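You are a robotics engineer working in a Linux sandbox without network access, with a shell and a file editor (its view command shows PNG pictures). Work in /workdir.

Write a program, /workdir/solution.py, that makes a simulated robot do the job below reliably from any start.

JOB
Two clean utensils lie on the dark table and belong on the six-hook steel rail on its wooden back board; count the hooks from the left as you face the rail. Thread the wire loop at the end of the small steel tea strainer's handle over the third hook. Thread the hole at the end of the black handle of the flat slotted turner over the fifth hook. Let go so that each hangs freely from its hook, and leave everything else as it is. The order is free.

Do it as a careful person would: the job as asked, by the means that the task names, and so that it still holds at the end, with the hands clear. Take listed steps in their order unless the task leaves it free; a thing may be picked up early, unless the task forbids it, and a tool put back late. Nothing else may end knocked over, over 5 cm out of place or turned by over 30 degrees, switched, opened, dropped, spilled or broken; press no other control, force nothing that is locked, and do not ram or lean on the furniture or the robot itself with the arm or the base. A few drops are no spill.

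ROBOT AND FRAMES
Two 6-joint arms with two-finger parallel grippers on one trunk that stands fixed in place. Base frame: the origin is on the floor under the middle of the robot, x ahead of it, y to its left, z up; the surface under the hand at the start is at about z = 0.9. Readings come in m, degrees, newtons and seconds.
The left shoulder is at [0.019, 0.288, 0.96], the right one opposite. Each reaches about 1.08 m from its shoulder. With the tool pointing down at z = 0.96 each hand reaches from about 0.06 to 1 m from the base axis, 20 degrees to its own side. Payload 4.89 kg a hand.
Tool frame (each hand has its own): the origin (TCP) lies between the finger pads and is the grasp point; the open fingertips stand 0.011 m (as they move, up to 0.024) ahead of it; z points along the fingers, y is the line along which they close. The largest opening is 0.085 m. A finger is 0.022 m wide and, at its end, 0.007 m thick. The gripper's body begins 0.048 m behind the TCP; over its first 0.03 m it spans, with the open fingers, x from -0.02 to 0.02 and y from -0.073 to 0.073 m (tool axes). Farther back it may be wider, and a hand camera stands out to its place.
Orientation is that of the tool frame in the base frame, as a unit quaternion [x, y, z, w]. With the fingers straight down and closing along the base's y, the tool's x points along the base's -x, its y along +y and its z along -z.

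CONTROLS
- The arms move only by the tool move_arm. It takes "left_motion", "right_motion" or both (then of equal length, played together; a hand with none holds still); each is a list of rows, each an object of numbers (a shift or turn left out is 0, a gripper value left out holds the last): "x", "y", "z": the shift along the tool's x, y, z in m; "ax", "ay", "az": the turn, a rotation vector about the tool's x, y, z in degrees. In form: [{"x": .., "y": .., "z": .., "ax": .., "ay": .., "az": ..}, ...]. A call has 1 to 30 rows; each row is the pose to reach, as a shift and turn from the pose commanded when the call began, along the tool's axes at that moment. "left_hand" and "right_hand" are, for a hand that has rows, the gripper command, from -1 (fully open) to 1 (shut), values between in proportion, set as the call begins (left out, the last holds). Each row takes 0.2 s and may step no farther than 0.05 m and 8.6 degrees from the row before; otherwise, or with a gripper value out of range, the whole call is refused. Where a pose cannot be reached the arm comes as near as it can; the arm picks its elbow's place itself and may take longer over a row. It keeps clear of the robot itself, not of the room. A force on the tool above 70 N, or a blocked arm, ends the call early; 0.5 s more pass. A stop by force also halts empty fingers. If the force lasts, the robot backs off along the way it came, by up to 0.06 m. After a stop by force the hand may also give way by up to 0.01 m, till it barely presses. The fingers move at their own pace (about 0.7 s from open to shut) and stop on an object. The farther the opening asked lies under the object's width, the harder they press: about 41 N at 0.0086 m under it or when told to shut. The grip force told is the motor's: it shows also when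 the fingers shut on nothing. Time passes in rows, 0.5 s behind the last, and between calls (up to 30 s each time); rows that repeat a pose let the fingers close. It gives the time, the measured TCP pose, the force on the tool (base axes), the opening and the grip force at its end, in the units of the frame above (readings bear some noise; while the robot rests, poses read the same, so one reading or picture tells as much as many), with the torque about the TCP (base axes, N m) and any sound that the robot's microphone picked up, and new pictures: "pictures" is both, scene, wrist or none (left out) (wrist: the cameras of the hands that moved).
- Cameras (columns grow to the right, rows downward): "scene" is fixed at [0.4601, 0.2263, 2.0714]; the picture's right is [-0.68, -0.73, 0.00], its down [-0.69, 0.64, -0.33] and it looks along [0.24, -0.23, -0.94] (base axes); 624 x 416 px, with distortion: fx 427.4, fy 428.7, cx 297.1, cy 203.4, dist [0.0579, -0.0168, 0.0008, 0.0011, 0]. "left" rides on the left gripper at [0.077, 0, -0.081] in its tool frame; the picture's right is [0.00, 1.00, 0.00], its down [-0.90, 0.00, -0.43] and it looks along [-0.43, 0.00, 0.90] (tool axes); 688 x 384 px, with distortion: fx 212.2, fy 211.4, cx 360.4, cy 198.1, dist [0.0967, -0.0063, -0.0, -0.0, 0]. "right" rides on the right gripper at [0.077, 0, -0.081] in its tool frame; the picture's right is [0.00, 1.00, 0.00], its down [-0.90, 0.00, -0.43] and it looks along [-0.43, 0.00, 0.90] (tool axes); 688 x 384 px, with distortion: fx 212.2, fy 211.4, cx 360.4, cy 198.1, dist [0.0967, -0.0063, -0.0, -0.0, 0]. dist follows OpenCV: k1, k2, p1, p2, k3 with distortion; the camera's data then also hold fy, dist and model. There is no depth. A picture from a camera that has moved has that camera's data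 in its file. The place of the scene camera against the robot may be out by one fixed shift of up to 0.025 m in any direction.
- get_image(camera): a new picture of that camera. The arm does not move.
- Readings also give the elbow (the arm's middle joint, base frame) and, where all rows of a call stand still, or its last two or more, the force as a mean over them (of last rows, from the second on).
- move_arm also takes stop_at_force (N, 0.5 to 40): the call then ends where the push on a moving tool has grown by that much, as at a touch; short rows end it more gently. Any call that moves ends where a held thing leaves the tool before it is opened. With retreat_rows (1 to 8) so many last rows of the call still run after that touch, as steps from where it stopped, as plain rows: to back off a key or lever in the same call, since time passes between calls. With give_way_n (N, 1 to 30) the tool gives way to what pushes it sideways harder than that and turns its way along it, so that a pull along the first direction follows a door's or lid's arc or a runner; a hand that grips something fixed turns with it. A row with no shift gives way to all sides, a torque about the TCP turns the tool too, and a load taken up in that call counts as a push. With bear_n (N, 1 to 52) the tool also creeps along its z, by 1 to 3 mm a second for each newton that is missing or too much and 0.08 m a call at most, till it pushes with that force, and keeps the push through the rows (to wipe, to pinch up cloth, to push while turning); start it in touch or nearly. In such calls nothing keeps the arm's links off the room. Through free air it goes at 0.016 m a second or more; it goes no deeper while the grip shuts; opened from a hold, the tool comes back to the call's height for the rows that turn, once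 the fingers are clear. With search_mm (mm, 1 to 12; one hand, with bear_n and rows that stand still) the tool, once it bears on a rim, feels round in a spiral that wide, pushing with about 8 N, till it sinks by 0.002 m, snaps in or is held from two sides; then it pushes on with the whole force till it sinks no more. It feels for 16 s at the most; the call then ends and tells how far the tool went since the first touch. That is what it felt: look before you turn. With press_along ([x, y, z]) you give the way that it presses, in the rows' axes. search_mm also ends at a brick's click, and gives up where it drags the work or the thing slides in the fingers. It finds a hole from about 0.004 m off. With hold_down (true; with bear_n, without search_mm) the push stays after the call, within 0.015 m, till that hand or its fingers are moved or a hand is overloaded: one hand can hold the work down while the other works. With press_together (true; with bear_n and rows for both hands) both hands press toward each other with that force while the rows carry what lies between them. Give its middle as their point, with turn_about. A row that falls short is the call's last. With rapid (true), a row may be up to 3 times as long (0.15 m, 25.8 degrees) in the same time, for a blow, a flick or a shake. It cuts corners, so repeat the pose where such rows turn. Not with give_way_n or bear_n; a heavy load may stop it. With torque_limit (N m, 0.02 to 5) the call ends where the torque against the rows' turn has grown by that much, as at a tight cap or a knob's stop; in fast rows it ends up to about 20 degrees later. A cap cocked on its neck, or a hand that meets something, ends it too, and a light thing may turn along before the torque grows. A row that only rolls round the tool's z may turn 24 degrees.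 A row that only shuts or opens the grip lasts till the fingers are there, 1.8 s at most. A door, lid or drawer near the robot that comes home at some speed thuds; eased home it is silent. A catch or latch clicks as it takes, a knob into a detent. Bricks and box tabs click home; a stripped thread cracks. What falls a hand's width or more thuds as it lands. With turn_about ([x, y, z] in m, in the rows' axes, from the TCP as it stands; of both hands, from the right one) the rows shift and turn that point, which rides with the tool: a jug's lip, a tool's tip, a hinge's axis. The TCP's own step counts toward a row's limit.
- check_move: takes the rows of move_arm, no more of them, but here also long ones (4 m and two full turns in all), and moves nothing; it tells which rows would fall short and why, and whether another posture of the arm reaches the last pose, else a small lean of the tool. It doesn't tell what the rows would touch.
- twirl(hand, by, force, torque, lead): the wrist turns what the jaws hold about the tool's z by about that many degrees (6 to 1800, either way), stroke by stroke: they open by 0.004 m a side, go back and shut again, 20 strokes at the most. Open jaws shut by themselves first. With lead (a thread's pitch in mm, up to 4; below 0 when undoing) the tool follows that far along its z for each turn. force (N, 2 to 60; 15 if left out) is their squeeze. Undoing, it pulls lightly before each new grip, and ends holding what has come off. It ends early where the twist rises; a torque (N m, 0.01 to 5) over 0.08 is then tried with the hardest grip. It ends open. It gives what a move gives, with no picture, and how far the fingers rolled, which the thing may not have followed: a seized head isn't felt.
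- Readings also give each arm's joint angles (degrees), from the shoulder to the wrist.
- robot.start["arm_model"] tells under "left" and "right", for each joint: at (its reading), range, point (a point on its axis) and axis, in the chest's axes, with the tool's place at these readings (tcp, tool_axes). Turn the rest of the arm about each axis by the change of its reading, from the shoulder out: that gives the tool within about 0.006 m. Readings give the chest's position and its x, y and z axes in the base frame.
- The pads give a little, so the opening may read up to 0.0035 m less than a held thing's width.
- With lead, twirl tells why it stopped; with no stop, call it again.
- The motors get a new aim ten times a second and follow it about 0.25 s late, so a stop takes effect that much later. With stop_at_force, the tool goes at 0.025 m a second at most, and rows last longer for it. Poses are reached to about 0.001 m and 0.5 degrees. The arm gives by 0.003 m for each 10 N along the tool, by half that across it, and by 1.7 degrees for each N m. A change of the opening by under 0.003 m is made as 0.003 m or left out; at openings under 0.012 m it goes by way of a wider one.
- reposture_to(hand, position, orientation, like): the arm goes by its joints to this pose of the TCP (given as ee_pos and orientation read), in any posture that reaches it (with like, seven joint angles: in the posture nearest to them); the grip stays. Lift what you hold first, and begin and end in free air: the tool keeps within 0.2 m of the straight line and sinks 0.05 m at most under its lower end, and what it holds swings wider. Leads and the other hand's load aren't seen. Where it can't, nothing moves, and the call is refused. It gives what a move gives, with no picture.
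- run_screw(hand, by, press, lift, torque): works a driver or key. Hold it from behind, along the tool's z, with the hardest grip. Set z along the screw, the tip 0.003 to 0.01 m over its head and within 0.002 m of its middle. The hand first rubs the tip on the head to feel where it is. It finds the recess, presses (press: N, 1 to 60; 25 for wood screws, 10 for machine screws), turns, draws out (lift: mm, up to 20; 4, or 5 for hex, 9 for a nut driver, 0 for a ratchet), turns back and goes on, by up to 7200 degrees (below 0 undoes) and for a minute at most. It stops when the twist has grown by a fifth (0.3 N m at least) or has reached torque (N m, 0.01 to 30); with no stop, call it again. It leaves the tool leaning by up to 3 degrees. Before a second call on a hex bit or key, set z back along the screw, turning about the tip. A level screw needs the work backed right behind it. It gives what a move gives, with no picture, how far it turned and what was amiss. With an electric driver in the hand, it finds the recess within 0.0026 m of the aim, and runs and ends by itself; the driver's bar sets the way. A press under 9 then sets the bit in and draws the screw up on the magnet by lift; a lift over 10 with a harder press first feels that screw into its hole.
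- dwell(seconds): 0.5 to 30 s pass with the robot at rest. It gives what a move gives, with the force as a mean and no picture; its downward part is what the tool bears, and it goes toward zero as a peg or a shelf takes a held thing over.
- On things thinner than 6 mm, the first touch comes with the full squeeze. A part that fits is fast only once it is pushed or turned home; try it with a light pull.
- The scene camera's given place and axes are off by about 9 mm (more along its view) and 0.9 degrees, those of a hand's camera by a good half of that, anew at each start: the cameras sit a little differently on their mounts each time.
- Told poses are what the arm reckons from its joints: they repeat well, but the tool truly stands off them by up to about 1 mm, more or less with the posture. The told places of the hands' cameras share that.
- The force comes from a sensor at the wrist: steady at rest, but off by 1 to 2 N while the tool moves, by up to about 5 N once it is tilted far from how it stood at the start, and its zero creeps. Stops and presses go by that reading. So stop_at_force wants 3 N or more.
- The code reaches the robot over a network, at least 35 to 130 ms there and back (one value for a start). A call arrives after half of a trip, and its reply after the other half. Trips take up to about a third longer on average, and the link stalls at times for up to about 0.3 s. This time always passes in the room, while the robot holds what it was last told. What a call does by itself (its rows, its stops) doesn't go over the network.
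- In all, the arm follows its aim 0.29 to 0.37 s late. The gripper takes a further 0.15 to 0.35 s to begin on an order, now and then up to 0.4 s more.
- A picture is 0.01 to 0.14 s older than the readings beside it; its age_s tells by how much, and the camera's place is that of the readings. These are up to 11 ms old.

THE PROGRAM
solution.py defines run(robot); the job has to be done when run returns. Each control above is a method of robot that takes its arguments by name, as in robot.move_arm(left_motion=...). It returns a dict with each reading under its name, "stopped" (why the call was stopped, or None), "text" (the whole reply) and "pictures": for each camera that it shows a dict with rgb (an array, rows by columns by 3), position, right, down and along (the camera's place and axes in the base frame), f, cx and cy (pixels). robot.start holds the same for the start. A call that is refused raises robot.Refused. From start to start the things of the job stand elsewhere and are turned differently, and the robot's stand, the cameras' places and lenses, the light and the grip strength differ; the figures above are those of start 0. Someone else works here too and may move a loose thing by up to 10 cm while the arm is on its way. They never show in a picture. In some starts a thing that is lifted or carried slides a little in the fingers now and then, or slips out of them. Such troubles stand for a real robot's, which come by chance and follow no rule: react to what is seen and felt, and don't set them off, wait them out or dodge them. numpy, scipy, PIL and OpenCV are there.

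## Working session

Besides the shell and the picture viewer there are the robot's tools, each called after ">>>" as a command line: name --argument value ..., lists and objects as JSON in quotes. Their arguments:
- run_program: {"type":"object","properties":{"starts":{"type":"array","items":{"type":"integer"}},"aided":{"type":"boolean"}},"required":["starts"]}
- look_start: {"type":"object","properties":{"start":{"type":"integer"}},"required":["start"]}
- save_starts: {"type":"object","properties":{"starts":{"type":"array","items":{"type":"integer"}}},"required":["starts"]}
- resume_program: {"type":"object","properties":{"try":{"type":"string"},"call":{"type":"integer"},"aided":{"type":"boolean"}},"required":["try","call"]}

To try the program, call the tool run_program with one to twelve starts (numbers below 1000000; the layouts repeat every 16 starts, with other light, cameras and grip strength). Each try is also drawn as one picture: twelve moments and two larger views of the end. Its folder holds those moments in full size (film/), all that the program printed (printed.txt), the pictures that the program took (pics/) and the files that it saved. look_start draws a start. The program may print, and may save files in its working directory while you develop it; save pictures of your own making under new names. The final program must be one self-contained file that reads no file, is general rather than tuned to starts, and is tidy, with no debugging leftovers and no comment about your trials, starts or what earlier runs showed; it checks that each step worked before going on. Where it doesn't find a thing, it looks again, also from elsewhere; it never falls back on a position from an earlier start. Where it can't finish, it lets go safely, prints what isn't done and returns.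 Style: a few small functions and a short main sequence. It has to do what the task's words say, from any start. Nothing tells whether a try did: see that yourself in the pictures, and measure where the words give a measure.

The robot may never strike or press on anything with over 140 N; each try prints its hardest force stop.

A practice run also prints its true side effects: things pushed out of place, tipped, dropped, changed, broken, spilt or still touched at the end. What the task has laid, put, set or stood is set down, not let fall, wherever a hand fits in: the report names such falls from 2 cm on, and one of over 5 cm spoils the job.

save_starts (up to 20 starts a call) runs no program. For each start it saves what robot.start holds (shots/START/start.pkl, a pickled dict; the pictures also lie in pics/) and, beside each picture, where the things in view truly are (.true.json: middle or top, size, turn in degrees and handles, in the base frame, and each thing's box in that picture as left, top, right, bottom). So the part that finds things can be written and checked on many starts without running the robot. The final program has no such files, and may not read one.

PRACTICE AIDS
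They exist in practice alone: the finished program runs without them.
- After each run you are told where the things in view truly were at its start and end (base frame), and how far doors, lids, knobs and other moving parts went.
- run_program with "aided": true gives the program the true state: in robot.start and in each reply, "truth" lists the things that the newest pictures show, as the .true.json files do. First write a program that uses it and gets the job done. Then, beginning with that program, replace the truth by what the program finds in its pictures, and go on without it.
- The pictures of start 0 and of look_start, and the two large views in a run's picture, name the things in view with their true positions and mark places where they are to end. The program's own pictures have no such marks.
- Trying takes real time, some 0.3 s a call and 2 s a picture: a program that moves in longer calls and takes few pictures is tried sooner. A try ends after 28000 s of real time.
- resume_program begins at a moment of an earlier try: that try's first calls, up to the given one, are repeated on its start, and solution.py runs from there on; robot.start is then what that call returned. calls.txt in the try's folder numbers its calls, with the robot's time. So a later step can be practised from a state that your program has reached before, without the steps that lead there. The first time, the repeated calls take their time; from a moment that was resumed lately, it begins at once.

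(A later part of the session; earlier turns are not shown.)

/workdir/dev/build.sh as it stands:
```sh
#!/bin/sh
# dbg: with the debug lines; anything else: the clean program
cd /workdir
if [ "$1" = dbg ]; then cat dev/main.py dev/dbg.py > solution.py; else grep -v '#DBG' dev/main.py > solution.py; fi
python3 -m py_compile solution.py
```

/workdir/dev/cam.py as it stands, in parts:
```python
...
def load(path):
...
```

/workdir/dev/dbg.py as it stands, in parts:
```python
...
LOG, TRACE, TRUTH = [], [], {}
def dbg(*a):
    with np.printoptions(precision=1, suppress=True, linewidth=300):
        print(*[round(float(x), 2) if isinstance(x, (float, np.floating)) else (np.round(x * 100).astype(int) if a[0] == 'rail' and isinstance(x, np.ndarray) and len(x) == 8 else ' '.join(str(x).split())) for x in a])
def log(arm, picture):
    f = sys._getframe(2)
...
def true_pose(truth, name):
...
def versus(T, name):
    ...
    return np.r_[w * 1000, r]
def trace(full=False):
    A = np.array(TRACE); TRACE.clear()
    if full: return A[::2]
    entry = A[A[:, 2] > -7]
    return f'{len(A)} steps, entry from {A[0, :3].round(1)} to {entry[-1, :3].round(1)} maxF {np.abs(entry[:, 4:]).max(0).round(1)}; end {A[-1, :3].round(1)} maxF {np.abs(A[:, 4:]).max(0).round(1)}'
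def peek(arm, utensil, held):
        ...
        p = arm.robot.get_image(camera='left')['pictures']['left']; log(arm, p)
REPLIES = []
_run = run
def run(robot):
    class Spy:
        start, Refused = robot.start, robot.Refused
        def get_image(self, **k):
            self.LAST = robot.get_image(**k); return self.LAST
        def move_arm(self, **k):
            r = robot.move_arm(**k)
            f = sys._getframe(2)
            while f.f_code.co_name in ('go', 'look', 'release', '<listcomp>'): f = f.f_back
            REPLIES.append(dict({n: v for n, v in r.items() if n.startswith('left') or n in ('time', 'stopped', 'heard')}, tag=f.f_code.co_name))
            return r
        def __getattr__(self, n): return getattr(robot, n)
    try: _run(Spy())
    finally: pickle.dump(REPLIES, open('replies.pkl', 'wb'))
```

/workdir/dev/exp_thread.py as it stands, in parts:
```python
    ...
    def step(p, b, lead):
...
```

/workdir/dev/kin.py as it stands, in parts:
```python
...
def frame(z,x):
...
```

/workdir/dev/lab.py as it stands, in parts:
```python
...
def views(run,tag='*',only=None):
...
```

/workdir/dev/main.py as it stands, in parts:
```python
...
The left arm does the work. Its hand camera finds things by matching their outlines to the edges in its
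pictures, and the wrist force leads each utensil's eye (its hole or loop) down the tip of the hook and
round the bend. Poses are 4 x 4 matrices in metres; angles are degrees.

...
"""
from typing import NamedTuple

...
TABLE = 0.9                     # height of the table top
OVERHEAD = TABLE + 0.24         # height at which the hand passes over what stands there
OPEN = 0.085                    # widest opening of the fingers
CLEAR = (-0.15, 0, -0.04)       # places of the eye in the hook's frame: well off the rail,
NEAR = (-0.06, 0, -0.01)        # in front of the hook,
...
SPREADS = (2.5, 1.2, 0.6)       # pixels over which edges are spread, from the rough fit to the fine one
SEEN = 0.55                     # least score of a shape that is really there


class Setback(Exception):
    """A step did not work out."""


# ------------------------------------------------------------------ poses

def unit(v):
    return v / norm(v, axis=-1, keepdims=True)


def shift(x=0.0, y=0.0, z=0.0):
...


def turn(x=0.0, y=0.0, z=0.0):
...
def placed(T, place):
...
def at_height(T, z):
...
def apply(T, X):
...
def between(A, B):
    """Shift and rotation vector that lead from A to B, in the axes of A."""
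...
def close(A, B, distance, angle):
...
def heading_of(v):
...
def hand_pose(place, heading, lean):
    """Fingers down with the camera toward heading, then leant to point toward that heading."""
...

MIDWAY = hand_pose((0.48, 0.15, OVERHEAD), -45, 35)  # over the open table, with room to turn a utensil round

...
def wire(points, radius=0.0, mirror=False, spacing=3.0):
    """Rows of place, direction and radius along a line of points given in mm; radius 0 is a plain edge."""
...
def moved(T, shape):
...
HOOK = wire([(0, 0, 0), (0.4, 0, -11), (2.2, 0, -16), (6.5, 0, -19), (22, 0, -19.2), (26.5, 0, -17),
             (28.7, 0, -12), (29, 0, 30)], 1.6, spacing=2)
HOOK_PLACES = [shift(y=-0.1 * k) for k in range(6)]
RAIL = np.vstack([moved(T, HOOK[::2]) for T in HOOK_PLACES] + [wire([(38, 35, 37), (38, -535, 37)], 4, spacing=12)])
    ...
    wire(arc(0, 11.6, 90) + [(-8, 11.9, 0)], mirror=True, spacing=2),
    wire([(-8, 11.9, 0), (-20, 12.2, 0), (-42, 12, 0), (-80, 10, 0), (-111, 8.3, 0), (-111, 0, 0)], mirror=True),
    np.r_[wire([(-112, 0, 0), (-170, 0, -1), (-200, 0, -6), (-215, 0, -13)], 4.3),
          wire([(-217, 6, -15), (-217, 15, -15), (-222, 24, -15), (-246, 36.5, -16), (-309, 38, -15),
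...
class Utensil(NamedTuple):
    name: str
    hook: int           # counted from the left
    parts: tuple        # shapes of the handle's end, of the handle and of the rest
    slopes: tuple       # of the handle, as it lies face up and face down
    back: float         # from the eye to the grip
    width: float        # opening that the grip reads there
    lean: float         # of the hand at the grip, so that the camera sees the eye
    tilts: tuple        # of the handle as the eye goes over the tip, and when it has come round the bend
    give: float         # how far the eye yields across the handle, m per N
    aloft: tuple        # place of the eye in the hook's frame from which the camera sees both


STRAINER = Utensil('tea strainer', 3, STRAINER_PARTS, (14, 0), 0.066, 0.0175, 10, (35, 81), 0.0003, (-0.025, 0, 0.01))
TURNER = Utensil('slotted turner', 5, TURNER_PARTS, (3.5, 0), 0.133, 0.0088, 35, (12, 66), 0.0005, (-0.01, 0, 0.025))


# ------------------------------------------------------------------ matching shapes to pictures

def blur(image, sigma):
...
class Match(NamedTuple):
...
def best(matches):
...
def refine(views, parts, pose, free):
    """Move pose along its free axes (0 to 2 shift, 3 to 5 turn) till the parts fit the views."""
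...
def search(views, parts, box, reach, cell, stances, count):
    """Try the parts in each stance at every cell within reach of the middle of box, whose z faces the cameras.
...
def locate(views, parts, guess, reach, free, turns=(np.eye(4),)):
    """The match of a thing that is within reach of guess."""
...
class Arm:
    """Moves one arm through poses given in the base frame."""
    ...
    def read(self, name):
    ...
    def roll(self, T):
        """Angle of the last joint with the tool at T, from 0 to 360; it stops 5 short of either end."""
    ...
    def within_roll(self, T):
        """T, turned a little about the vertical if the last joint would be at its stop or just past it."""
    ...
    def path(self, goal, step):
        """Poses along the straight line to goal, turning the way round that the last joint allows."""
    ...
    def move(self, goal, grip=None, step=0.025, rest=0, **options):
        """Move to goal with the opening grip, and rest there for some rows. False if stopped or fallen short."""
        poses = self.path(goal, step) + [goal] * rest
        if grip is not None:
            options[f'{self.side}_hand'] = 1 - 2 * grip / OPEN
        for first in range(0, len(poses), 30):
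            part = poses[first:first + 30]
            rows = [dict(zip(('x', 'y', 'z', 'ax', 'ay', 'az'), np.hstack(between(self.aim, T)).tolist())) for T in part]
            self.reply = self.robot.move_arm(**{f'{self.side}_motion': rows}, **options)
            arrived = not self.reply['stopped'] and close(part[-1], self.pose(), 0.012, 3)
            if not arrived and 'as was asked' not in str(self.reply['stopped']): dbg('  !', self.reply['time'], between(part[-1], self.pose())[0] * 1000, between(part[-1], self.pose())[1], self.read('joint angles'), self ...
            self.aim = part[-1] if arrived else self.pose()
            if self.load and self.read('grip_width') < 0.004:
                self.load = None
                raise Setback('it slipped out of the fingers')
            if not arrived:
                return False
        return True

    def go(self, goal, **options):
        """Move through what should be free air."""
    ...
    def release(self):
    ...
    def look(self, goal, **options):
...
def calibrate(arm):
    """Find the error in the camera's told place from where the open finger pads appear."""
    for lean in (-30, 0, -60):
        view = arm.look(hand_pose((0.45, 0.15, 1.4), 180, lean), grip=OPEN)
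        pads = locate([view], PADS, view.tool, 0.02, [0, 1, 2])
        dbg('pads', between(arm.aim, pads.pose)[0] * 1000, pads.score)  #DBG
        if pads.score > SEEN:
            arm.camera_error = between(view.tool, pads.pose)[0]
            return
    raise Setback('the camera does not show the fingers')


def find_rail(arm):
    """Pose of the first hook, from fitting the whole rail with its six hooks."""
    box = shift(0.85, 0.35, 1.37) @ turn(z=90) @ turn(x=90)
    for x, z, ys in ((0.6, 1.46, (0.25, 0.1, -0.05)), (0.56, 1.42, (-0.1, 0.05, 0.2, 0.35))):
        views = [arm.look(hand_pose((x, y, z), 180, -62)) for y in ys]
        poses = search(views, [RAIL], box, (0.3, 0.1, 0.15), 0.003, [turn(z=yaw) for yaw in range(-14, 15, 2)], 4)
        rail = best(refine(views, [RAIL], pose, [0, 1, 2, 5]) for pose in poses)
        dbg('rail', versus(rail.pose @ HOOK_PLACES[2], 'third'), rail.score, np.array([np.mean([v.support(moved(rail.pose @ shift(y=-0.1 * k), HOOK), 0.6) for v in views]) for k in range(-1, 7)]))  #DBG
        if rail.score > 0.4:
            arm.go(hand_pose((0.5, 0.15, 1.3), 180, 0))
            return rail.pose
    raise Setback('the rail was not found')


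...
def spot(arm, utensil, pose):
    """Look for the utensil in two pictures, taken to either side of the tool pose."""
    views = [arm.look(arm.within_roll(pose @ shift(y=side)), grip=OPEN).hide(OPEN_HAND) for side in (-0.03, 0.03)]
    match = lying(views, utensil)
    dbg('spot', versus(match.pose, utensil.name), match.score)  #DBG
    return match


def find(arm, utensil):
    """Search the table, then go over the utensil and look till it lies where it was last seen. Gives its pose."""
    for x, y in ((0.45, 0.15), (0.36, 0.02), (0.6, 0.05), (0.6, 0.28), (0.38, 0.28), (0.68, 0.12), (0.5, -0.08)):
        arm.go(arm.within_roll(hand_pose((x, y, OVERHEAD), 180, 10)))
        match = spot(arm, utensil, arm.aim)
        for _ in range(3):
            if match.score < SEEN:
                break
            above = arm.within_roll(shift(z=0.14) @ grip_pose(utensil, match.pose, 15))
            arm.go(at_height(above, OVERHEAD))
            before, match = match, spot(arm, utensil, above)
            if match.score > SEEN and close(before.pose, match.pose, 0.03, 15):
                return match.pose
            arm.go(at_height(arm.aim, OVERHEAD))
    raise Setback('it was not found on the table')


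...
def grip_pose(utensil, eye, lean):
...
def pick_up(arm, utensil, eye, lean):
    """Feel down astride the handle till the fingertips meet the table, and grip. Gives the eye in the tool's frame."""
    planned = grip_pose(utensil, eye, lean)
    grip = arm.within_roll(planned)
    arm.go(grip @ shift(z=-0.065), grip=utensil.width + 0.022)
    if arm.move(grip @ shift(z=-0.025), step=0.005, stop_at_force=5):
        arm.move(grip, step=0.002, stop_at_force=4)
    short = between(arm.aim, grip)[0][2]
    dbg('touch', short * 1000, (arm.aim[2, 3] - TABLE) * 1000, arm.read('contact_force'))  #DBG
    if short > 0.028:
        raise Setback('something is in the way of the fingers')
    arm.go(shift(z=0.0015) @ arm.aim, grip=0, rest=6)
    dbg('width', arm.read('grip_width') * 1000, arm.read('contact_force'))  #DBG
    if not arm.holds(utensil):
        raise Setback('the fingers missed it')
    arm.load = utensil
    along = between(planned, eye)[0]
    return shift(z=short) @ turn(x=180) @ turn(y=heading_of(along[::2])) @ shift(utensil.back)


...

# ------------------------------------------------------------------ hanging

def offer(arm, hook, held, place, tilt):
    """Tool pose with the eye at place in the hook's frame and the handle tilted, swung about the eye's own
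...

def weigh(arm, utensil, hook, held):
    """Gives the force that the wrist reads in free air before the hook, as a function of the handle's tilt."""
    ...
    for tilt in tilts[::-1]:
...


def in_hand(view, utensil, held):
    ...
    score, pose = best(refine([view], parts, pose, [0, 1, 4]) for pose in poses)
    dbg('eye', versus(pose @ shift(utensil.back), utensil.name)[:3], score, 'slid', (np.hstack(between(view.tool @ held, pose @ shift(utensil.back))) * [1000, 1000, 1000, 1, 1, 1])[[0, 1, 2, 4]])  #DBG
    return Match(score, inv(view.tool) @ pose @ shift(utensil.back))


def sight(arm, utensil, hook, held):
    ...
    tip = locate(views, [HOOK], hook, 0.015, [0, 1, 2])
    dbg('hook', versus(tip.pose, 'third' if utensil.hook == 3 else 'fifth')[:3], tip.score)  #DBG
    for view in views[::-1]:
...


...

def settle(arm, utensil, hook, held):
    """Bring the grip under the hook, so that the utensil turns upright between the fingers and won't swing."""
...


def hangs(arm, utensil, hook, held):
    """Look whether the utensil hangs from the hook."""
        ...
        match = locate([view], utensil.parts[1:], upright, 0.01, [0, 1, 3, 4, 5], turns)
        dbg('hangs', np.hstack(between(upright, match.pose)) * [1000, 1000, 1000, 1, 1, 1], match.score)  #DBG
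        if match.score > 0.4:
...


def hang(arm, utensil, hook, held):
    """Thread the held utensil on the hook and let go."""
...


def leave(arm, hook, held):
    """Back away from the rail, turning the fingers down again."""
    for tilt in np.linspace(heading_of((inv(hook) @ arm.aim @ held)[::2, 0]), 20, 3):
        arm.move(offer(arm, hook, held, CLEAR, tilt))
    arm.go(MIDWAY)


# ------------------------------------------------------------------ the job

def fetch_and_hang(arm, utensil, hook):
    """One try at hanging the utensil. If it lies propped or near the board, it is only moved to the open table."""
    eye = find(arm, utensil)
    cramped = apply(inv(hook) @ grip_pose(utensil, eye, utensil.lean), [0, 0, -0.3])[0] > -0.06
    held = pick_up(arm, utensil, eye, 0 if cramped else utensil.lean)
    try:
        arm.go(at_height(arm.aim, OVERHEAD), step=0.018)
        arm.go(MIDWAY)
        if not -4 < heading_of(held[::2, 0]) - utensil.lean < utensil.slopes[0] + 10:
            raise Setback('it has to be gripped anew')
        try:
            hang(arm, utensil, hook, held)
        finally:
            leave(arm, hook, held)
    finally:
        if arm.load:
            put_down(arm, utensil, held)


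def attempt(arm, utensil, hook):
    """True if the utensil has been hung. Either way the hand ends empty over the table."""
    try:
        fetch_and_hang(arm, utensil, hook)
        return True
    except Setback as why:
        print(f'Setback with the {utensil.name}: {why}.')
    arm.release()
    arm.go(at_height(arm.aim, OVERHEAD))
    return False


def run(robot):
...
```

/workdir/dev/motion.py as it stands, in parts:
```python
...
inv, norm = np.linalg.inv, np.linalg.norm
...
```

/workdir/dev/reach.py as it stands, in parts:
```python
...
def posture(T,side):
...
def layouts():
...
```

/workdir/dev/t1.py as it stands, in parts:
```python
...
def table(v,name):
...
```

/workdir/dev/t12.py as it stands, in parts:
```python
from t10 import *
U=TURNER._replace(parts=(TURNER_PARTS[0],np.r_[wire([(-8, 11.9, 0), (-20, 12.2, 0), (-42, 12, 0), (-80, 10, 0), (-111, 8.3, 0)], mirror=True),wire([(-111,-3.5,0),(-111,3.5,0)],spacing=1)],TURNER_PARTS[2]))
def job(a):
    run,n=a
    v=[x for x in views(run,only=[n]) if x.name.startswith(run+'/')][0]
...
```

```bash
cd /workdir/dev; cp main.py main_v021.py; python3 - <<'E'
s=open('main.py').read()
def rep(a,b):
    global s
    assert s.count(a)==1,(s.count(a),a)
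    s=s.replace(a,b)
rep('''pictures, and the wrist force leads each utensil's eye (its hole or loop) down the tip of the hook and
round the bend. Poses''','''pictures. Each utensil's eye (its hole or loop) is led down the tip of the hook and round the bend,
yielding to the force at the wrist. Poses''')
rep('from typing import NamedTuple','from contextlib import suppress\nfrom typing import NamedTuple')
rep('''OPEN = 0.085  ''','''CARRY = TABLE + 0.13            # height at which a utensil is turned round
OPEN_TABLE = np.array([(0.26, -0.1), (0.68, 0.4)])  # corners of the part with nothing tall on it
OPEN = 0.085  ''')
rep('''class Setback(Exception):
    """A step did not work out."""
''','''class Setback(Exception):
    """A step did not work out; cost is what that takes of the patience with a utensil."""
    cost = 6


class Slip(Setback):
    """The utensil has moved in the fingers or left them."""
    cost = 1
''')
rep('''SEEN = 0.55                     # least score of a shape that is really there
''','''SEEN = 0.55                     # least score of a shape that is really there
PATIENCE = 30                   # sum of the setbacks' costs at which a utensil is left for later
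''')
rep('''MIDWAY = hand_pose((0.48, 0.15, OVERHEAD), -45, 35)  # over the open table, with room to turn a utensil round''',
'''MIDWAY = hand_pose((0.48, 0.15, OVERHEAD), -45, 35)  # between the work on the table and that at the rail''')
rep('''    wire([(-8, 11.9, 0), (-20, 12.2, 0), (-42, 12, 0), (-80, 10, 0), (-111, 8.3, 0), (-111, 0, 0)], mirror=True),
''','''    np.r_[wire([(-8, 11.9, 0), (-20, 12.2, 0), (-42, 12, 0), (-80, 10, 0), (-111, 8.3, 0)], mirror=True),
          wire([(-111, -3.5, 0), (-111, 3.5, 0)], spacing=1)],
''')
rep('''HOOK_PLACES =''','''# The eye's way onto the hook: x and z in its frame, and how much of the handle's turn has been made.
COURSE = np.transpose([np.interp(range(24), (0, 4, 8, 14, 20, 23), marks) for marks in (
    (0, 0, 0.0003, 0.0022, 0.0065, 0.012), (0.01, 0, -0.009, -0.016, -0.019, -0.019), (0, 0, 0, 0.5, 0.95, 1))])
HOOK_PLACES =''')
rep('''    aloft: tuple        # place of the eye in the hook's frame from which the camera sees both
''','''    aloft: tuple        # place of the eye in the hook's frame from which the camera sees both

    def tilt(self, share):
        return np.interp(share, (0, 1), self.tilts)

    def held(self, pitch):
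        """The eye in the tool's frame, with the handle at that angle to the tool's x."""
        return turn(x=180) @ turn(y=pitch) @ shift(self.back)
''')
rep('(35, 81), 0.0003','(35, 78), 0.0003')
rep('0.133, 0.0088, 35,','0.136, 0.0088, 35,')
rep("raise Setback('it slipped out of the fingers')","raise Slip('it slipped out of the fingers')")
rep('''            before, match = match, spot(arm, utensil, above)
            if match.score > SEEN and close(before.pose, match.pose, 0.03, 15):
''','''            before, match = grip_pose(utensil, match.pose, 0), spot(arm, utensil, above)
            if match.score > SEEN and close(before, grip_pose(utensil, match.pose, 0), 0.03, 15):
''')
rep('shift(z=0.0015) @ arm.aim, grip=0','shift(z=0.001) @ arm.aim, grip=0')
i=s.index('    along = between(planned, eye)[0]')
j=s.index('# ------------------------------------------------------------------ hanging')
s=s[:i]+'''    return shift(z=short) @ utensil.held(heading_of(between(planned, eye)[0][::2]))


def carry_pose(utensil, eye, held):
    """Tool pose that holds the utensil level, at the nearest place where there is room to turn it round."""
    room = 1.4 * utensil.back
    place = np.clip(grip_pose(utensil, eye, 0)[:2, 3], OPEN_TABLE[0] + room, OPEN_TABLE[1] - room)
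    return placed(turn(z=-60) @ turn(y=utensil.slopes[0]) @ inv(held), (*place, CARRY))


def put_down(arm, over):
    """Lay the held utensil on the table under the tool pose over, feeling for the touch."""
    arm.move(over)
    arm.move(at_height(over, TABLE + 0.02), step=0.005, stop_at_force=8)


'''+s[j:]
i=s.index('def weigh(')
s=s[:i]+'''def leave(arm, hook, held):
    """Back away from the rail, turning the fingers down again."""
    for tilt in np.linspace(heading_of((inv(hook) @ arm.aim @ held)[::2, 0]), 20, 3):
        arm.move(offer(arm, hook, held, CLEAR, tilt))
    arm.go(MIDWAY)


def study(arm, utensil, hook):
    """With the empty hand turned as it will hold the utensil, look at the hook from either side.

    Gives the hook's pose, and what the wrist reads in free air at each step of the course, less the first."""
    held = utensil.held(utensil.lean + utensil.slopes[0])
    arm.go(MIDWAY)
    arm.go(offer(arm, hook, held, CLEAR, utensil.tilt(0)))
    pose = offer(arm, hook, held, utensil.aloft, utensil.tilt(0))
    for sides in ((0.05, -0.03), (-0.015, 0.035), (0.06, 0)):
        tip = locate([arm.look(shift(*side * hook[:3, 1]) @ pose) for side in sides], [HOOK], hook, 0.015, [0, 1, 2])
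        dbg('hook', versus(tip.pose, 'third' if utensil.hook == 3 else 'fifth')[:3], tip.score)  #DBG
        if tip.score > SEEN:
            break
    readings = []
    for share in (0, 0.5, 1):
        arm.go(offer(arm, hook, held, NEAR, utensil.tilt(share)), rest=5)
        readings.append(arm.read('mean force'))
    hangs(arm, utensil, tip.pose, held)  #DBG
    leave(arm, hook, held)
    if tip.score < SEEN:
        raise Setback(f'hook {utensil.hook} does not show')
    return tip.pose, np.transpose([np.interp(COURSE[:, 2], (0, 0.5, 1), f - f[0]) for f in np.transpose(readings)])


def in_hand(view, utensil, held):
    """Match of the held eye in the tool's frame; the handle may have slid and turned between the fingers."""
    lever = 0.7 * utensil.back
    pivot, parts = view.tool @ held @ shift(-lever), utensil.parts[:2]
    stances = [pivot @ turn(y=pitch) for pitch in range(-25, 16)]
    poses = search([view], [moved(shift(lever), part) for part in parts], pivot, (0.03, 0.003, 0), 0.001, stances, 3)
    score, pose = best(refine([view], parts, pose @ shift(lever), [0, 1, 2, 4]) for pose in poses)
    dbg('eye', versus(pose, utensil.name)[:3], score, 'slid', (np.hstack(between(view.tool @ held, pose)) * [1000, 1000, 1000, 1, 1, 1])[[0, 1, 2, 4]], 'sunk', (inv(inv(view.tool) @ pose) - inv(held))[2, 3] * 1000)  #DBG
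    return Match(score, inv(view.tool) @ pose)


def line_up(arm, utensil, hook, gripped):
    """Bring the eye over the hook's tip, measuring it on the way. Gives its pose in the tool's frame."""
    held = gripped
    for place in (NEAR, utensil.aloft, (0, 0, COURSE[0, 1])):
        score, held = in_hand(arm.look(offer(arm, hook, held, place, utensil.tilt(0)), step=0.01), utensil, gripped)
        if score < SEEN:
            raise Setback('its eye does not show')
        if inv(held)[2, 3] - inv(gripped)[2, 3] > 0.016:
            raise Slip('it slid too near the fingertips')
    return held


def strayed(arm, utensil, held):
    """Look whether the eye has moved in the hand, as it does when the handle comes down on the hook's tip."""
    view = arm.look(arm.aim)
    score, eye = in_hand(view, utensil, held)
    sight = unit(held[:3, 3] - between(view.tool, view.pose)[0])
    return score < SEEN or norm(np.cross(sight, eye[:3, 3] - held[:3, 3])) > 0.003


def thread(arm, utensil, hook, held, idle):
    """Lower the eye over the tip and turn it round the bend, yielding to the hook at every step.

    True if the hook then bears a pull on the handle; otherwise the eye is taken back the way it came."""
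    trail, give = [arm.aim], np.zeros(3)
    for (x, z, share), zero in zip(COURSE, idle + arm.read('mean force')):
        trail.append(offer(arm, hook, held, give + (x, 0, z), utensil.tilt(share)))
        arm.move(trail[-1], step=0.008, stop_at_force=20)
        axes = (arm.pose() @ held)[:3, :3]
        force = (arm.read('contact_force') - zero) @ axes
        TRACE.append(np.r_[give * 1000, force])  #DBG
        if norm(force) > 12 or (share == 0 and force[2] > 3) or (-0.003 < z < 0 and strayed(arm, utensil, held)):
            break
        excess = (force - np.clip(force, -1, 1)) * (0.0002, utensil.give, utensil.give)
        give = 0.9 * give + hook[:3, :3].T @ axes @ np.clip(excess, -0.0018, 0.0018)
    else:
        if not arm.move(shift(*-0.014 * axes[:, 0]) @ arm.aim, step=0.001, stop_at_force=4):
            dbg('threaded', trace(False), 'pull', between(trail[-1], arm.aim)[0] * 1000)  #DBG
            return True
    dbg('not threaded', trace(True))  #DBG
    for pose in trail[::-2] + trail[:1]:
        arm.move(pose, step=0.008, stop_at_force=25)
    return False


'''+s[s.index('def settle('):s.index('def hang(arm')]+'''def hang(arm, utensil, hook, idle, gripped):
    """Thread the held utensil on the hook and let go. One that slips out there may hang all the same."""
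    for offset in (0, 0.002, -0.002, 0):
        held = line_up(arm, utensil, hook @ shift(offset), gripped)
        with suppress(Slip):
            if not thread(arm, utensil, hook @ shift(offset), held, idle):
                continue
            if utensil.tilt(1) < 75:
                settle(arm, utensil, hook, held)
        arm.release()
        arm.go(arm.aim @ shift(z=-0.06), step=0.01)
        if hangs(arm, utensil, hook, gripped):
            return
        raise Setback('it does not hang')
    raise Setback('its eye did not go over the hook')


# ------------------------------------------------------------------ the job

def fetch_and_hang(arm, utensil, hook, idle):
    """One try at hanging the utensil. If it lies propped or near the board, it is only moved to the open table."""
    eye = find(arm, utensil)
    cramped = apply(inv(hook) @ grip_pose(utensil, eye, utensil.lean), [0, 0, -0.3])[0] > -0.06
    held = pick_up(arm, utensil, eye, 0 if cramped else utensil.lean)
    level = carry_pose(utensil, eye, held)
    try:
        arm.go(at_height(arm.aim, CARRY), step=0.01)
        arm.go(arm.within_roll(placed(arm.aim, level[:3, 3])), step=0.015)
        arm.go(level)
        if not -4 < heading_of(held[::2, 0]) - utensil.lean < utensil.slopes[0] + 10:
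            raise Setback('it has to be gripped anew')
        arm.go(offer(arm, hook, held, CLEAR, utensil.tilt(0)), step=0.015)
        try:
            hang(arm, utensil, hook, idle, held)
        finally:
            leave(arm, hook, held)
    finally:
        if arm.load:
            put_down(arm, level)


def hang_up(arm, utensil, hook):
    """True once the utensil hangs. Either way the hand ends empty over the table."""
    hook, idle = study(arm, utensil, hook)
    patience = PATIENCE
    while patience > 0:
        try:
            fetch_and_hang(arm, utensil, hook, idle)
            return True
        except Setback as why:
            print(f'Setback with the {utensil.name}: {why}.')
            patience -= why.cost
        arm.release()
        arm.go(at_height(arm.aim, OVERHEAD))
    return False


def run(robot):
    arm, hung = Arm(robot, 'left'), set()
    try:
        Arm(robot, 'right').move(hand_pose((0.48, -0.43, 1.35), 180, 0))
        calibrate(arm)
        rail = find_rail(arm)
        for utensil in 2 * [STRAINER, TURNER]:
            if utensil.name not in hung and hang_up(arm, utensil, rail @ HOOK_PLACES[utensil.hook - 1]):
                hung.add(utensil.name)
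    except (Setback, robot.Refused) as why:
        print(f'Stopped: {why}.')
    for utensil in (STRAINER, TURNER):
        if utensil.name not in hung:
            print(f'Not done: the {utensil.name} does not hang on hook {utensil.hook}.')
'''
rep("            arm.go(hand_pose((0.5, 0.15, 1.3), 180, 0))\n","            arm.go(hand_pose((0.5, 0.15, 1.3), 180, 0))\n")
rep("dbg('  !', self.reply['time'], between(part[-1], self.pose())[0] * 1000, between(part[-1], self.pose())[1], self.read('joint angles'), self.read('contact_force'), self.read('grip_width') * 1000, self.reply['stopped'])","halt(self, part[-1])")
rep("    dbg('spot', versus(match.pose, utensil.name), match.score)  #DBG","    quiet('spot', versus(match.pose, utensil.name), match.score)  #DBG")
rep("    dbg('touch', short","    quiet('touch', short")
rep("    dbg('width', ","    quiet('width', ")
rep("    dbg('eye', ","    quiet('eye', ")
rep("        dbg('hangs', ","        quiet('hangs', ")
rep("        dbg('pads', ","        quiet('pads', ")
rep("        dbg('rail', ","        quiet('rail', ")
rep("        dbg('hook', ","        quiet('hook', ")
open('main.py','w').write(s)

s=open('dbg.py').read()
rep("def dbg(*a):","NOTES = []\ndef quiet(*a): dbg(*a, show=False)\ndef halt(arm, goal):\n    if 'left the tool' in str(arm.reply['stopped']): return quiet('  ! lost', arm.reply['time'], arm.read('ee_pos') * 100, arm.read('grip_width') * 1000)\n    dbg('  !', arm.reply['time'], between(goal, arm.pose())[0] * 1000, between(goal, arm.pose())[1], arm.read('joint angles'), arm.read('contact_force'), arm.read('grip_width') * 1000, arm.reply['stopped'])\ndef dbg(*a, show=True):")
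rep("        print(*[round","        NOTES.append(' '.join(map(str, [round")
rep("for x in a])\n","for x in a])))\n    if show: print(NOTES[-1])\n")
i=s.index('def trace'); j=s.index('REPLIES = []')
s=s[:i]+'''def trace(full=False):
    A = np.array(TRACE); TRACE.clear()
    quiet('  trace', A)
    return f'{len(A)} steps, entry maxF {np.abs(A[:9, 3:]).max(0).round(1)}; maxF {np.abs(A[:, 3:]).max(0).round(1)} give {A[-1, :3].round(1)}'
'''+s[j:]
rep("    finally: pickle.dump(REPLIES, open('replies.pkl', 'wb'))","    finally: pickle.dump(REPLIES, open('replies.pkl', 'wb')); open('notes.txt', 'w').write('\\n'.join(NOTES) + '\\n')")
open('dbg.py','w').write(s)
E
sh build.sh dbg; cat > t13.py <<'E'
from lab import *
from multiprocessing import Pool
NOM={'s':shift(z=0.004)@STRAINER.held(24),'t':shift(z=0.0125)@TURNER.held(38.5)@shift(-0.003)}
def job(a):
    run,n=a
    v=[x for x in views(run,only=[n]) if x.name.startswith(run+'/')][0]; k='t' if v.d['w']<0.012 else 's'; u=TURNER if k=='t' else STRAINER
    TRUTH.update(v.truth); in_hand(v,u,NOM[k]); return v.name[:16]+k+' '+NOTES[-1]
J=[('021_start2',n) for n in (23,24,28,47,50)]+[('021_start1',n) for n in (20,32,33,53,58,89,95,101,102,105)]+[('021_start6',n) for n in (22,39,40,41)]+[('021_start12',n) for n in (16,20)]+[('020_start1',n) for n in (24,25,26,28,29)]+[('019_start0',n) for n in (12,13)]
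if __name__=='__main__':
    with Pool(2) as P: print('\n'.join(P.map(job,J)))
E
OMP_NUM_THREADS=1 python3 t13.py
```

```text
021_start2/v023_s eye [-3. 0.2 1.4] 0.97 slid [-1.2 0.3 -0.2 -5.3] sunk 6.32
021_start2/v024_s eye [-1.9 -1.8 2.8] 0.98 slid [-0.7 0.2 0.2 -3.2] sunk 3.5
021_start2/v028_s eye [-2.1 0.3 1.2] 0.99 slid [-0.3 -0.4 -1.2 -1.1] sunk 2.5
021_start2/v047_t eye [-1.6 0.5 3.5] 1.36 slid [-0.7 0.2 1.2 -2.3] sunk 4.4
021_start2/v050_t eye [-1.9 -0.2 2.2] 1.29 slid [-0.7 0.2 0.3 -2.6] sunk 6.0
021_start1/v020_s eye [-1.6 -1. 2.2] 1.05 slid [-0.4 0.1 5.7 -8.8] sunk 4.64
021_start1/v032_s eye [-1.2 -1.7 1.1] 1.06 slid [ -6.6 0.1 6.8 -15.8] sunk 9.98
021_start1/v033_s eye [-1.2 0.2 -1.8] 0.95 slid [-5.2 0. 3.9 -5.4] sunk 2.06
021_start1/v053_s eye [-1.3 0.1 0.5] 0.98 slid [-10.4 0.2 8.3 -15.1] sunk 6.77
021_start1/v058_s eye [-0.6 -0.2 -2.4] 0.93 slid [-8.4 0.1 5.7 -5.1] sunk -0.38
021_start1/v089_t eye [-0.6 0.5 2.5] 1.35 slid [-3.3 0.2 -0.2 -6.1] sunk 14.69
021_start1/v095_t eye [-1.1 -0.3 1.9] 1.26 slid [ -5. 0.2 10.7 -11.1] sunk 15.38
021_start1/v101_t eye [-1.2 0. 2.5] 1.12 slid [-5.4 0.3 13. -9.4] sunk 9.22
021_start1/v102_t eye [-1.9 0.5 0.8] 0.77 slid [ -8.8 0.1 18.6 -15.3] sunk 16.47
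021_start1/v105_t eye [-1.4 0.1 -0.8] 0.66 slid [ -8.8 -0.9 20.2 -12.8] sunk 9.31
021_start6/v022_s eye [ 1. 0.2 -3.9] 1.01 slid [ 0.7 -0.7 -3.6 8.9] sunk -7.09
021_start6/v039_t eye [ 1.3 -0.2 -0.1] 1.26 slid [-8.6 -1.1 5.9 -9. ] sunk 14.79
021_start6/v040_t eye [ 1.5 -1. -0.6] 1.21 slid [-8.5 -1.1 6. -8.5] sunk 13.42
021_start6/v041_t eye [ 2.7 0.4 -2.5] 1.12 slid [-10.6 -1.5 14.3 -12.3] sunk 13.48
021_start12/v016s eye [-0.7 0.3 1.1] 1.04 slid [ -9.8 0.8 1.8 -10.1] sunk 8.31
021_start12/v020s eye [-0.8 0.3 -1.2] 0.94 slid [-9.8 0.6 0.9 -5.8] sunk 4.91
020_start1/v024_t eye [-3.7 -0.1 6.1] 1.34 slid [-5.8 0.5 1.9 -6.6] sunk 13.51
020_start1/v025_t eye [-2.7 0.1 5.8] 1.3 slid [-5.6 0.4 1.1 -8.4] sunk 18.61
020_start1/v026_t eye [-1.3 -0.1 6.7] 1.19 slid [-14.9 0.2 18.2 -14. ] sunk 12.44
020_start1/v028_t eye [ 29.4 3.6 -54.1] 0.56 slid [ 29.6 -2.8 -13.1 6.6] sunk -6.52
020_start1/v029_t eye [-17.7 -1.1 8.6] 0.73 slid [-36.3 0.9 29.7 -31.6] sunk 27.99
019_start0/v012_t eye [-1.1 -1.1 4.9] 1.34 slid [-0.4 -0.5 0.9 -4. ] sunk 8.79
019_start0/v013_t eye [-0.6 -1.1 4.1] 1.2 slid [-0.3 -0.4 0.1 -5. ] sunk 12.17
```

```bash
cd /workdir/dev; python3 - <<'E'
s=open('main.py').read()
a="""        if inv(held)[2, 3] - inv(gripped)[2, 3] > 0.016:
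            raise Slip('it slid too near the fingertips')"""
assert a in s
s=s.replace(a,"""        if not close(gripped, held, 0.016, 30):
            raise Slip('it slid too far in the fingers')""")
s=s.replace(", 'sunk', (inv(inv(view.tool) @ pose) - inv(held))[2, 3] * 1000)",")")
open('main.py','w').write(s)
E
sh build.sh dbg; cat reach.py | head -40; cat > t14.py <<'E'
from lab import *
import reach
class R: start=pickle.load(open('/workdir/shots/0/start.pkl','rb'))
arm=Arm(R,'left')
for k,th in reach.layouts().items():
  out=[]
  for u,n in ((STRAINER,'third'),(TURNER,'fifth')):
    hook=true_pose(th,n); held=u.held(u.lean+u.slopes[0])
    p=offer(arm,hook,held,u.aloft,u.tilt(0)); C=offer(arm,hook,held,CLEAR,u.tilt(0))
    seq=[MIDWAY,C]+[shift(*s*hook[:3,1])@p for s in (0.05,-0.03)]+[offer(arm,hook,held,NEAR,u.tilt(t)) for t in (0,.5,1)]+[offer(arm,hook,held,CLEAR,t) for t in np.linspace(u.tilt(1),20,3)]+[MIDWAY]
    for x,y in ((0.3,-0.2),(0.3,0.4),(0.7,-0.2),(0.7,0.4)): seq+=[carry_pose(u,shift(x,y,0.9),held),C]
    arm.aim=seq[0]; rs=[arm.roll(seq[0])]; rr=0
    for T in seq[1:]:
        P=arm.path(T,0.025); rs.append(max((arm.roll(q)-180)%360+180 for q in P)); rr=max(rr,max(reach.posture(q,'left')[0] for q in P)); arm.aim=T
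    out+=[np.array(rs).round().astype(int)-300,rr]
  dbg(str(k),*out)
E
python3 t14.py
```

```text
import sys,json,glob; sys.path.insert(0,'/workdir/dev')
from core import *
np.set_printoptions(precision=3,suppress=True,linewidth=200)
def posture(T,side):
    s=1 if side=='left' else -1
    base=np.array([0.06,0.42*s,0.96]); W=apply(T,[0,0,-0.242]); d=W-base
    a=np.arctan2(d[1],d[0])+s*np.arcsin(0.1333/np.hypot(d[0],d[1]))
    f=np.array([np.cos(a),np.sin(a),0]); n=np.array([-np.sin(a),np.cos(a),0])
    j5=unit(np.cross(T[:3,2],n)); P=W-0.0997*j5
    r=np.hypot((P-base)@f,P[2]-0.96)
    q6=np.degrees(np.arctan2(np.cross(j5,-T[:3,0])@T[:3,2],j5@-T[:3,0]))
    q5=np.degrees(np.arccos(T[:3,2]@n))
    return r,q6,q5,P,P+s*0.1333*n
def layouts():
    out={}
    for k in [0,1,2,3,4,6,7,8,9,10,11,12,13,15]:
        th={}
        for f in glob.glob(f'/workdir/shots/{k}/pics/*.true.json'):
            d=json.load(open(f)); d=d if isinstance(d,list) else d.get('things',d)
            for t in d: th.setdefault(t['name'],t)
        out[k]=th
    return out
def hookframe(t): return shift(*t['top'][:2],1.3635)@turn(z=t['yaw']+90)@shift(-0.0135)
if __name__=='__main__':
    Ls=layouts()
    for k,th in Ls.items(): print(k,th['third utensil rail hook']['top'],th['fifth utensil rail hook']['top'],th['fifth utensil rail hook']['yaw'])
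    def tool(H,x,z,b,psi,al,L):
        held=inv(hand_pose((-L,0,0.019),0,al))
        return H@shift(x/1000,0,z/1000)@turn(y=-b)@turn(z=psi)@inv(held)
    for side,al,b0,psi,L in [('left',30,10,0,.136),('left',30,10,-30,.136),('left',30,10,-45,.136),('left',30,20,-45,.136),('left',30,10,-45,.17),('left',40,10,-45,.17),('right',30,10,0,.136),('right',20,10,0,.136),('right',20,10,30,.136),('right',20,15,0,.136)]:
        res=np.array([posture(tool(hookframe(th['fifth utensil rail hook']),0,32,b0,psi,al,L),side)[:3] for th in Ls.values()])
        print(side,al,b0,psi,L,'\n  r',res[:,0],'\n  q6',res[:,1].round())
0 [27 48 47 49 49 48 48 48 49 49 46 39 48 46 48 47 48 46 48] 0.68 [27 48 47 49 49 49 51 48 51 49 47 26 48 46 48 46 48 46 48] 0.74
1 [27 48 47 49 49 48 49 48 49 49 46 39 48 45 48 47 48 45 48] 0.63 [27 47 47 50 49 50 52 47 50 50 47 26 47 45 47 46 47 45 47] 0.71
2 [27 48 47 49 49 48 48 48 49 49 46 39 48 46 48 47 48 45 48] 0.69 [27 48 47 49 49 50 51 48 51 50 47 26 48 46 48 46 48 46 48] 0.76
3 [27 48 47 49 49 48 48 48 49 48 46 39 48 46 48 47 48 46 48] 0.7 [27 48 47 50 49 49 50 48 50 49 47 26 48 46 48 46 48 46 48] 0.76
4 [27 48 47 50 49 49 49 48 50 49 46 39 48 46 48 47 48 45 48] 0.65 [27 48 47 50 49 50 52 47 50 50 47 26 48 46 48 46 48 46 48] 0.73
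6 [27 48 47 49 49 48 48 48 49 49 46 39 48 46 48 47 48 45 48] 0.67 [27 48 47 50 49 50 51 48 51 50 47 26 48 46 48 46 48 46 48] 0.74
7 [27 48 47 49 49 48 48 48 49 49 46 39 48 46 48 47 48 46 48] 0.7 [27 48 47 49 49 50 51 48 51 50 47 26 48 46 48 46 48 46 48] 0.77
8 [27 48 47 49 49 48 48 48 49 49 46 39 48 46 48 47 48 46 48] 0.69 [27 48 47 49 49 50 52 48 51 50 47 26 48 46 48 46 48 46 48] 0.77
9 [27 48 47 49 49 48 48 48 49 49 46 39 48 46 48 47 48 46 48] 0.71 [27 48 47 49 49 50 51 48 51 50 47 26 48 46 48 46 48 46 48] 0.78
10 [27 48 47 49 49 48 48 48 49 48 46 39 48 46 48 46 48 45 48] 0.68 [27 48 47 49 49 49 50 48 50 49 47 26 48 46 48 46 48 46 48] 0.75
11 [27 48 47 49 49 48 48 48 49 48 46 39 48 46 48 47 48 45 48] 0.7 [27 48 47 49 49 49 50 48 50 49 47 26 48 46 48 46 48 46 48] 0.76
12 [27 47 47 50 49 48 48 48 49 49 46 39 47 45 47 47 47 45 47] 0.6 [27 47 47 50 49 50 52 47 51 50 46 26 47 45 47 45 47 45 47] 0.67
13 [27 48 47 49 49 48 48 48 49 49 46 39 48 46 48 47 48 45 48] 0.66 [27 48 47 50 49 50 51 48 51 50 47 26 48 46 48 46 48 46 48] 0.74
15 [27 48 47 49 49 49 49 48 49 49 46 39 48 46 48 47 48 46 48] 0.71 [27 48 47 49 49 50 52 48 51 50 47 26 48 46 48 46 48 46 48] 0.78
```

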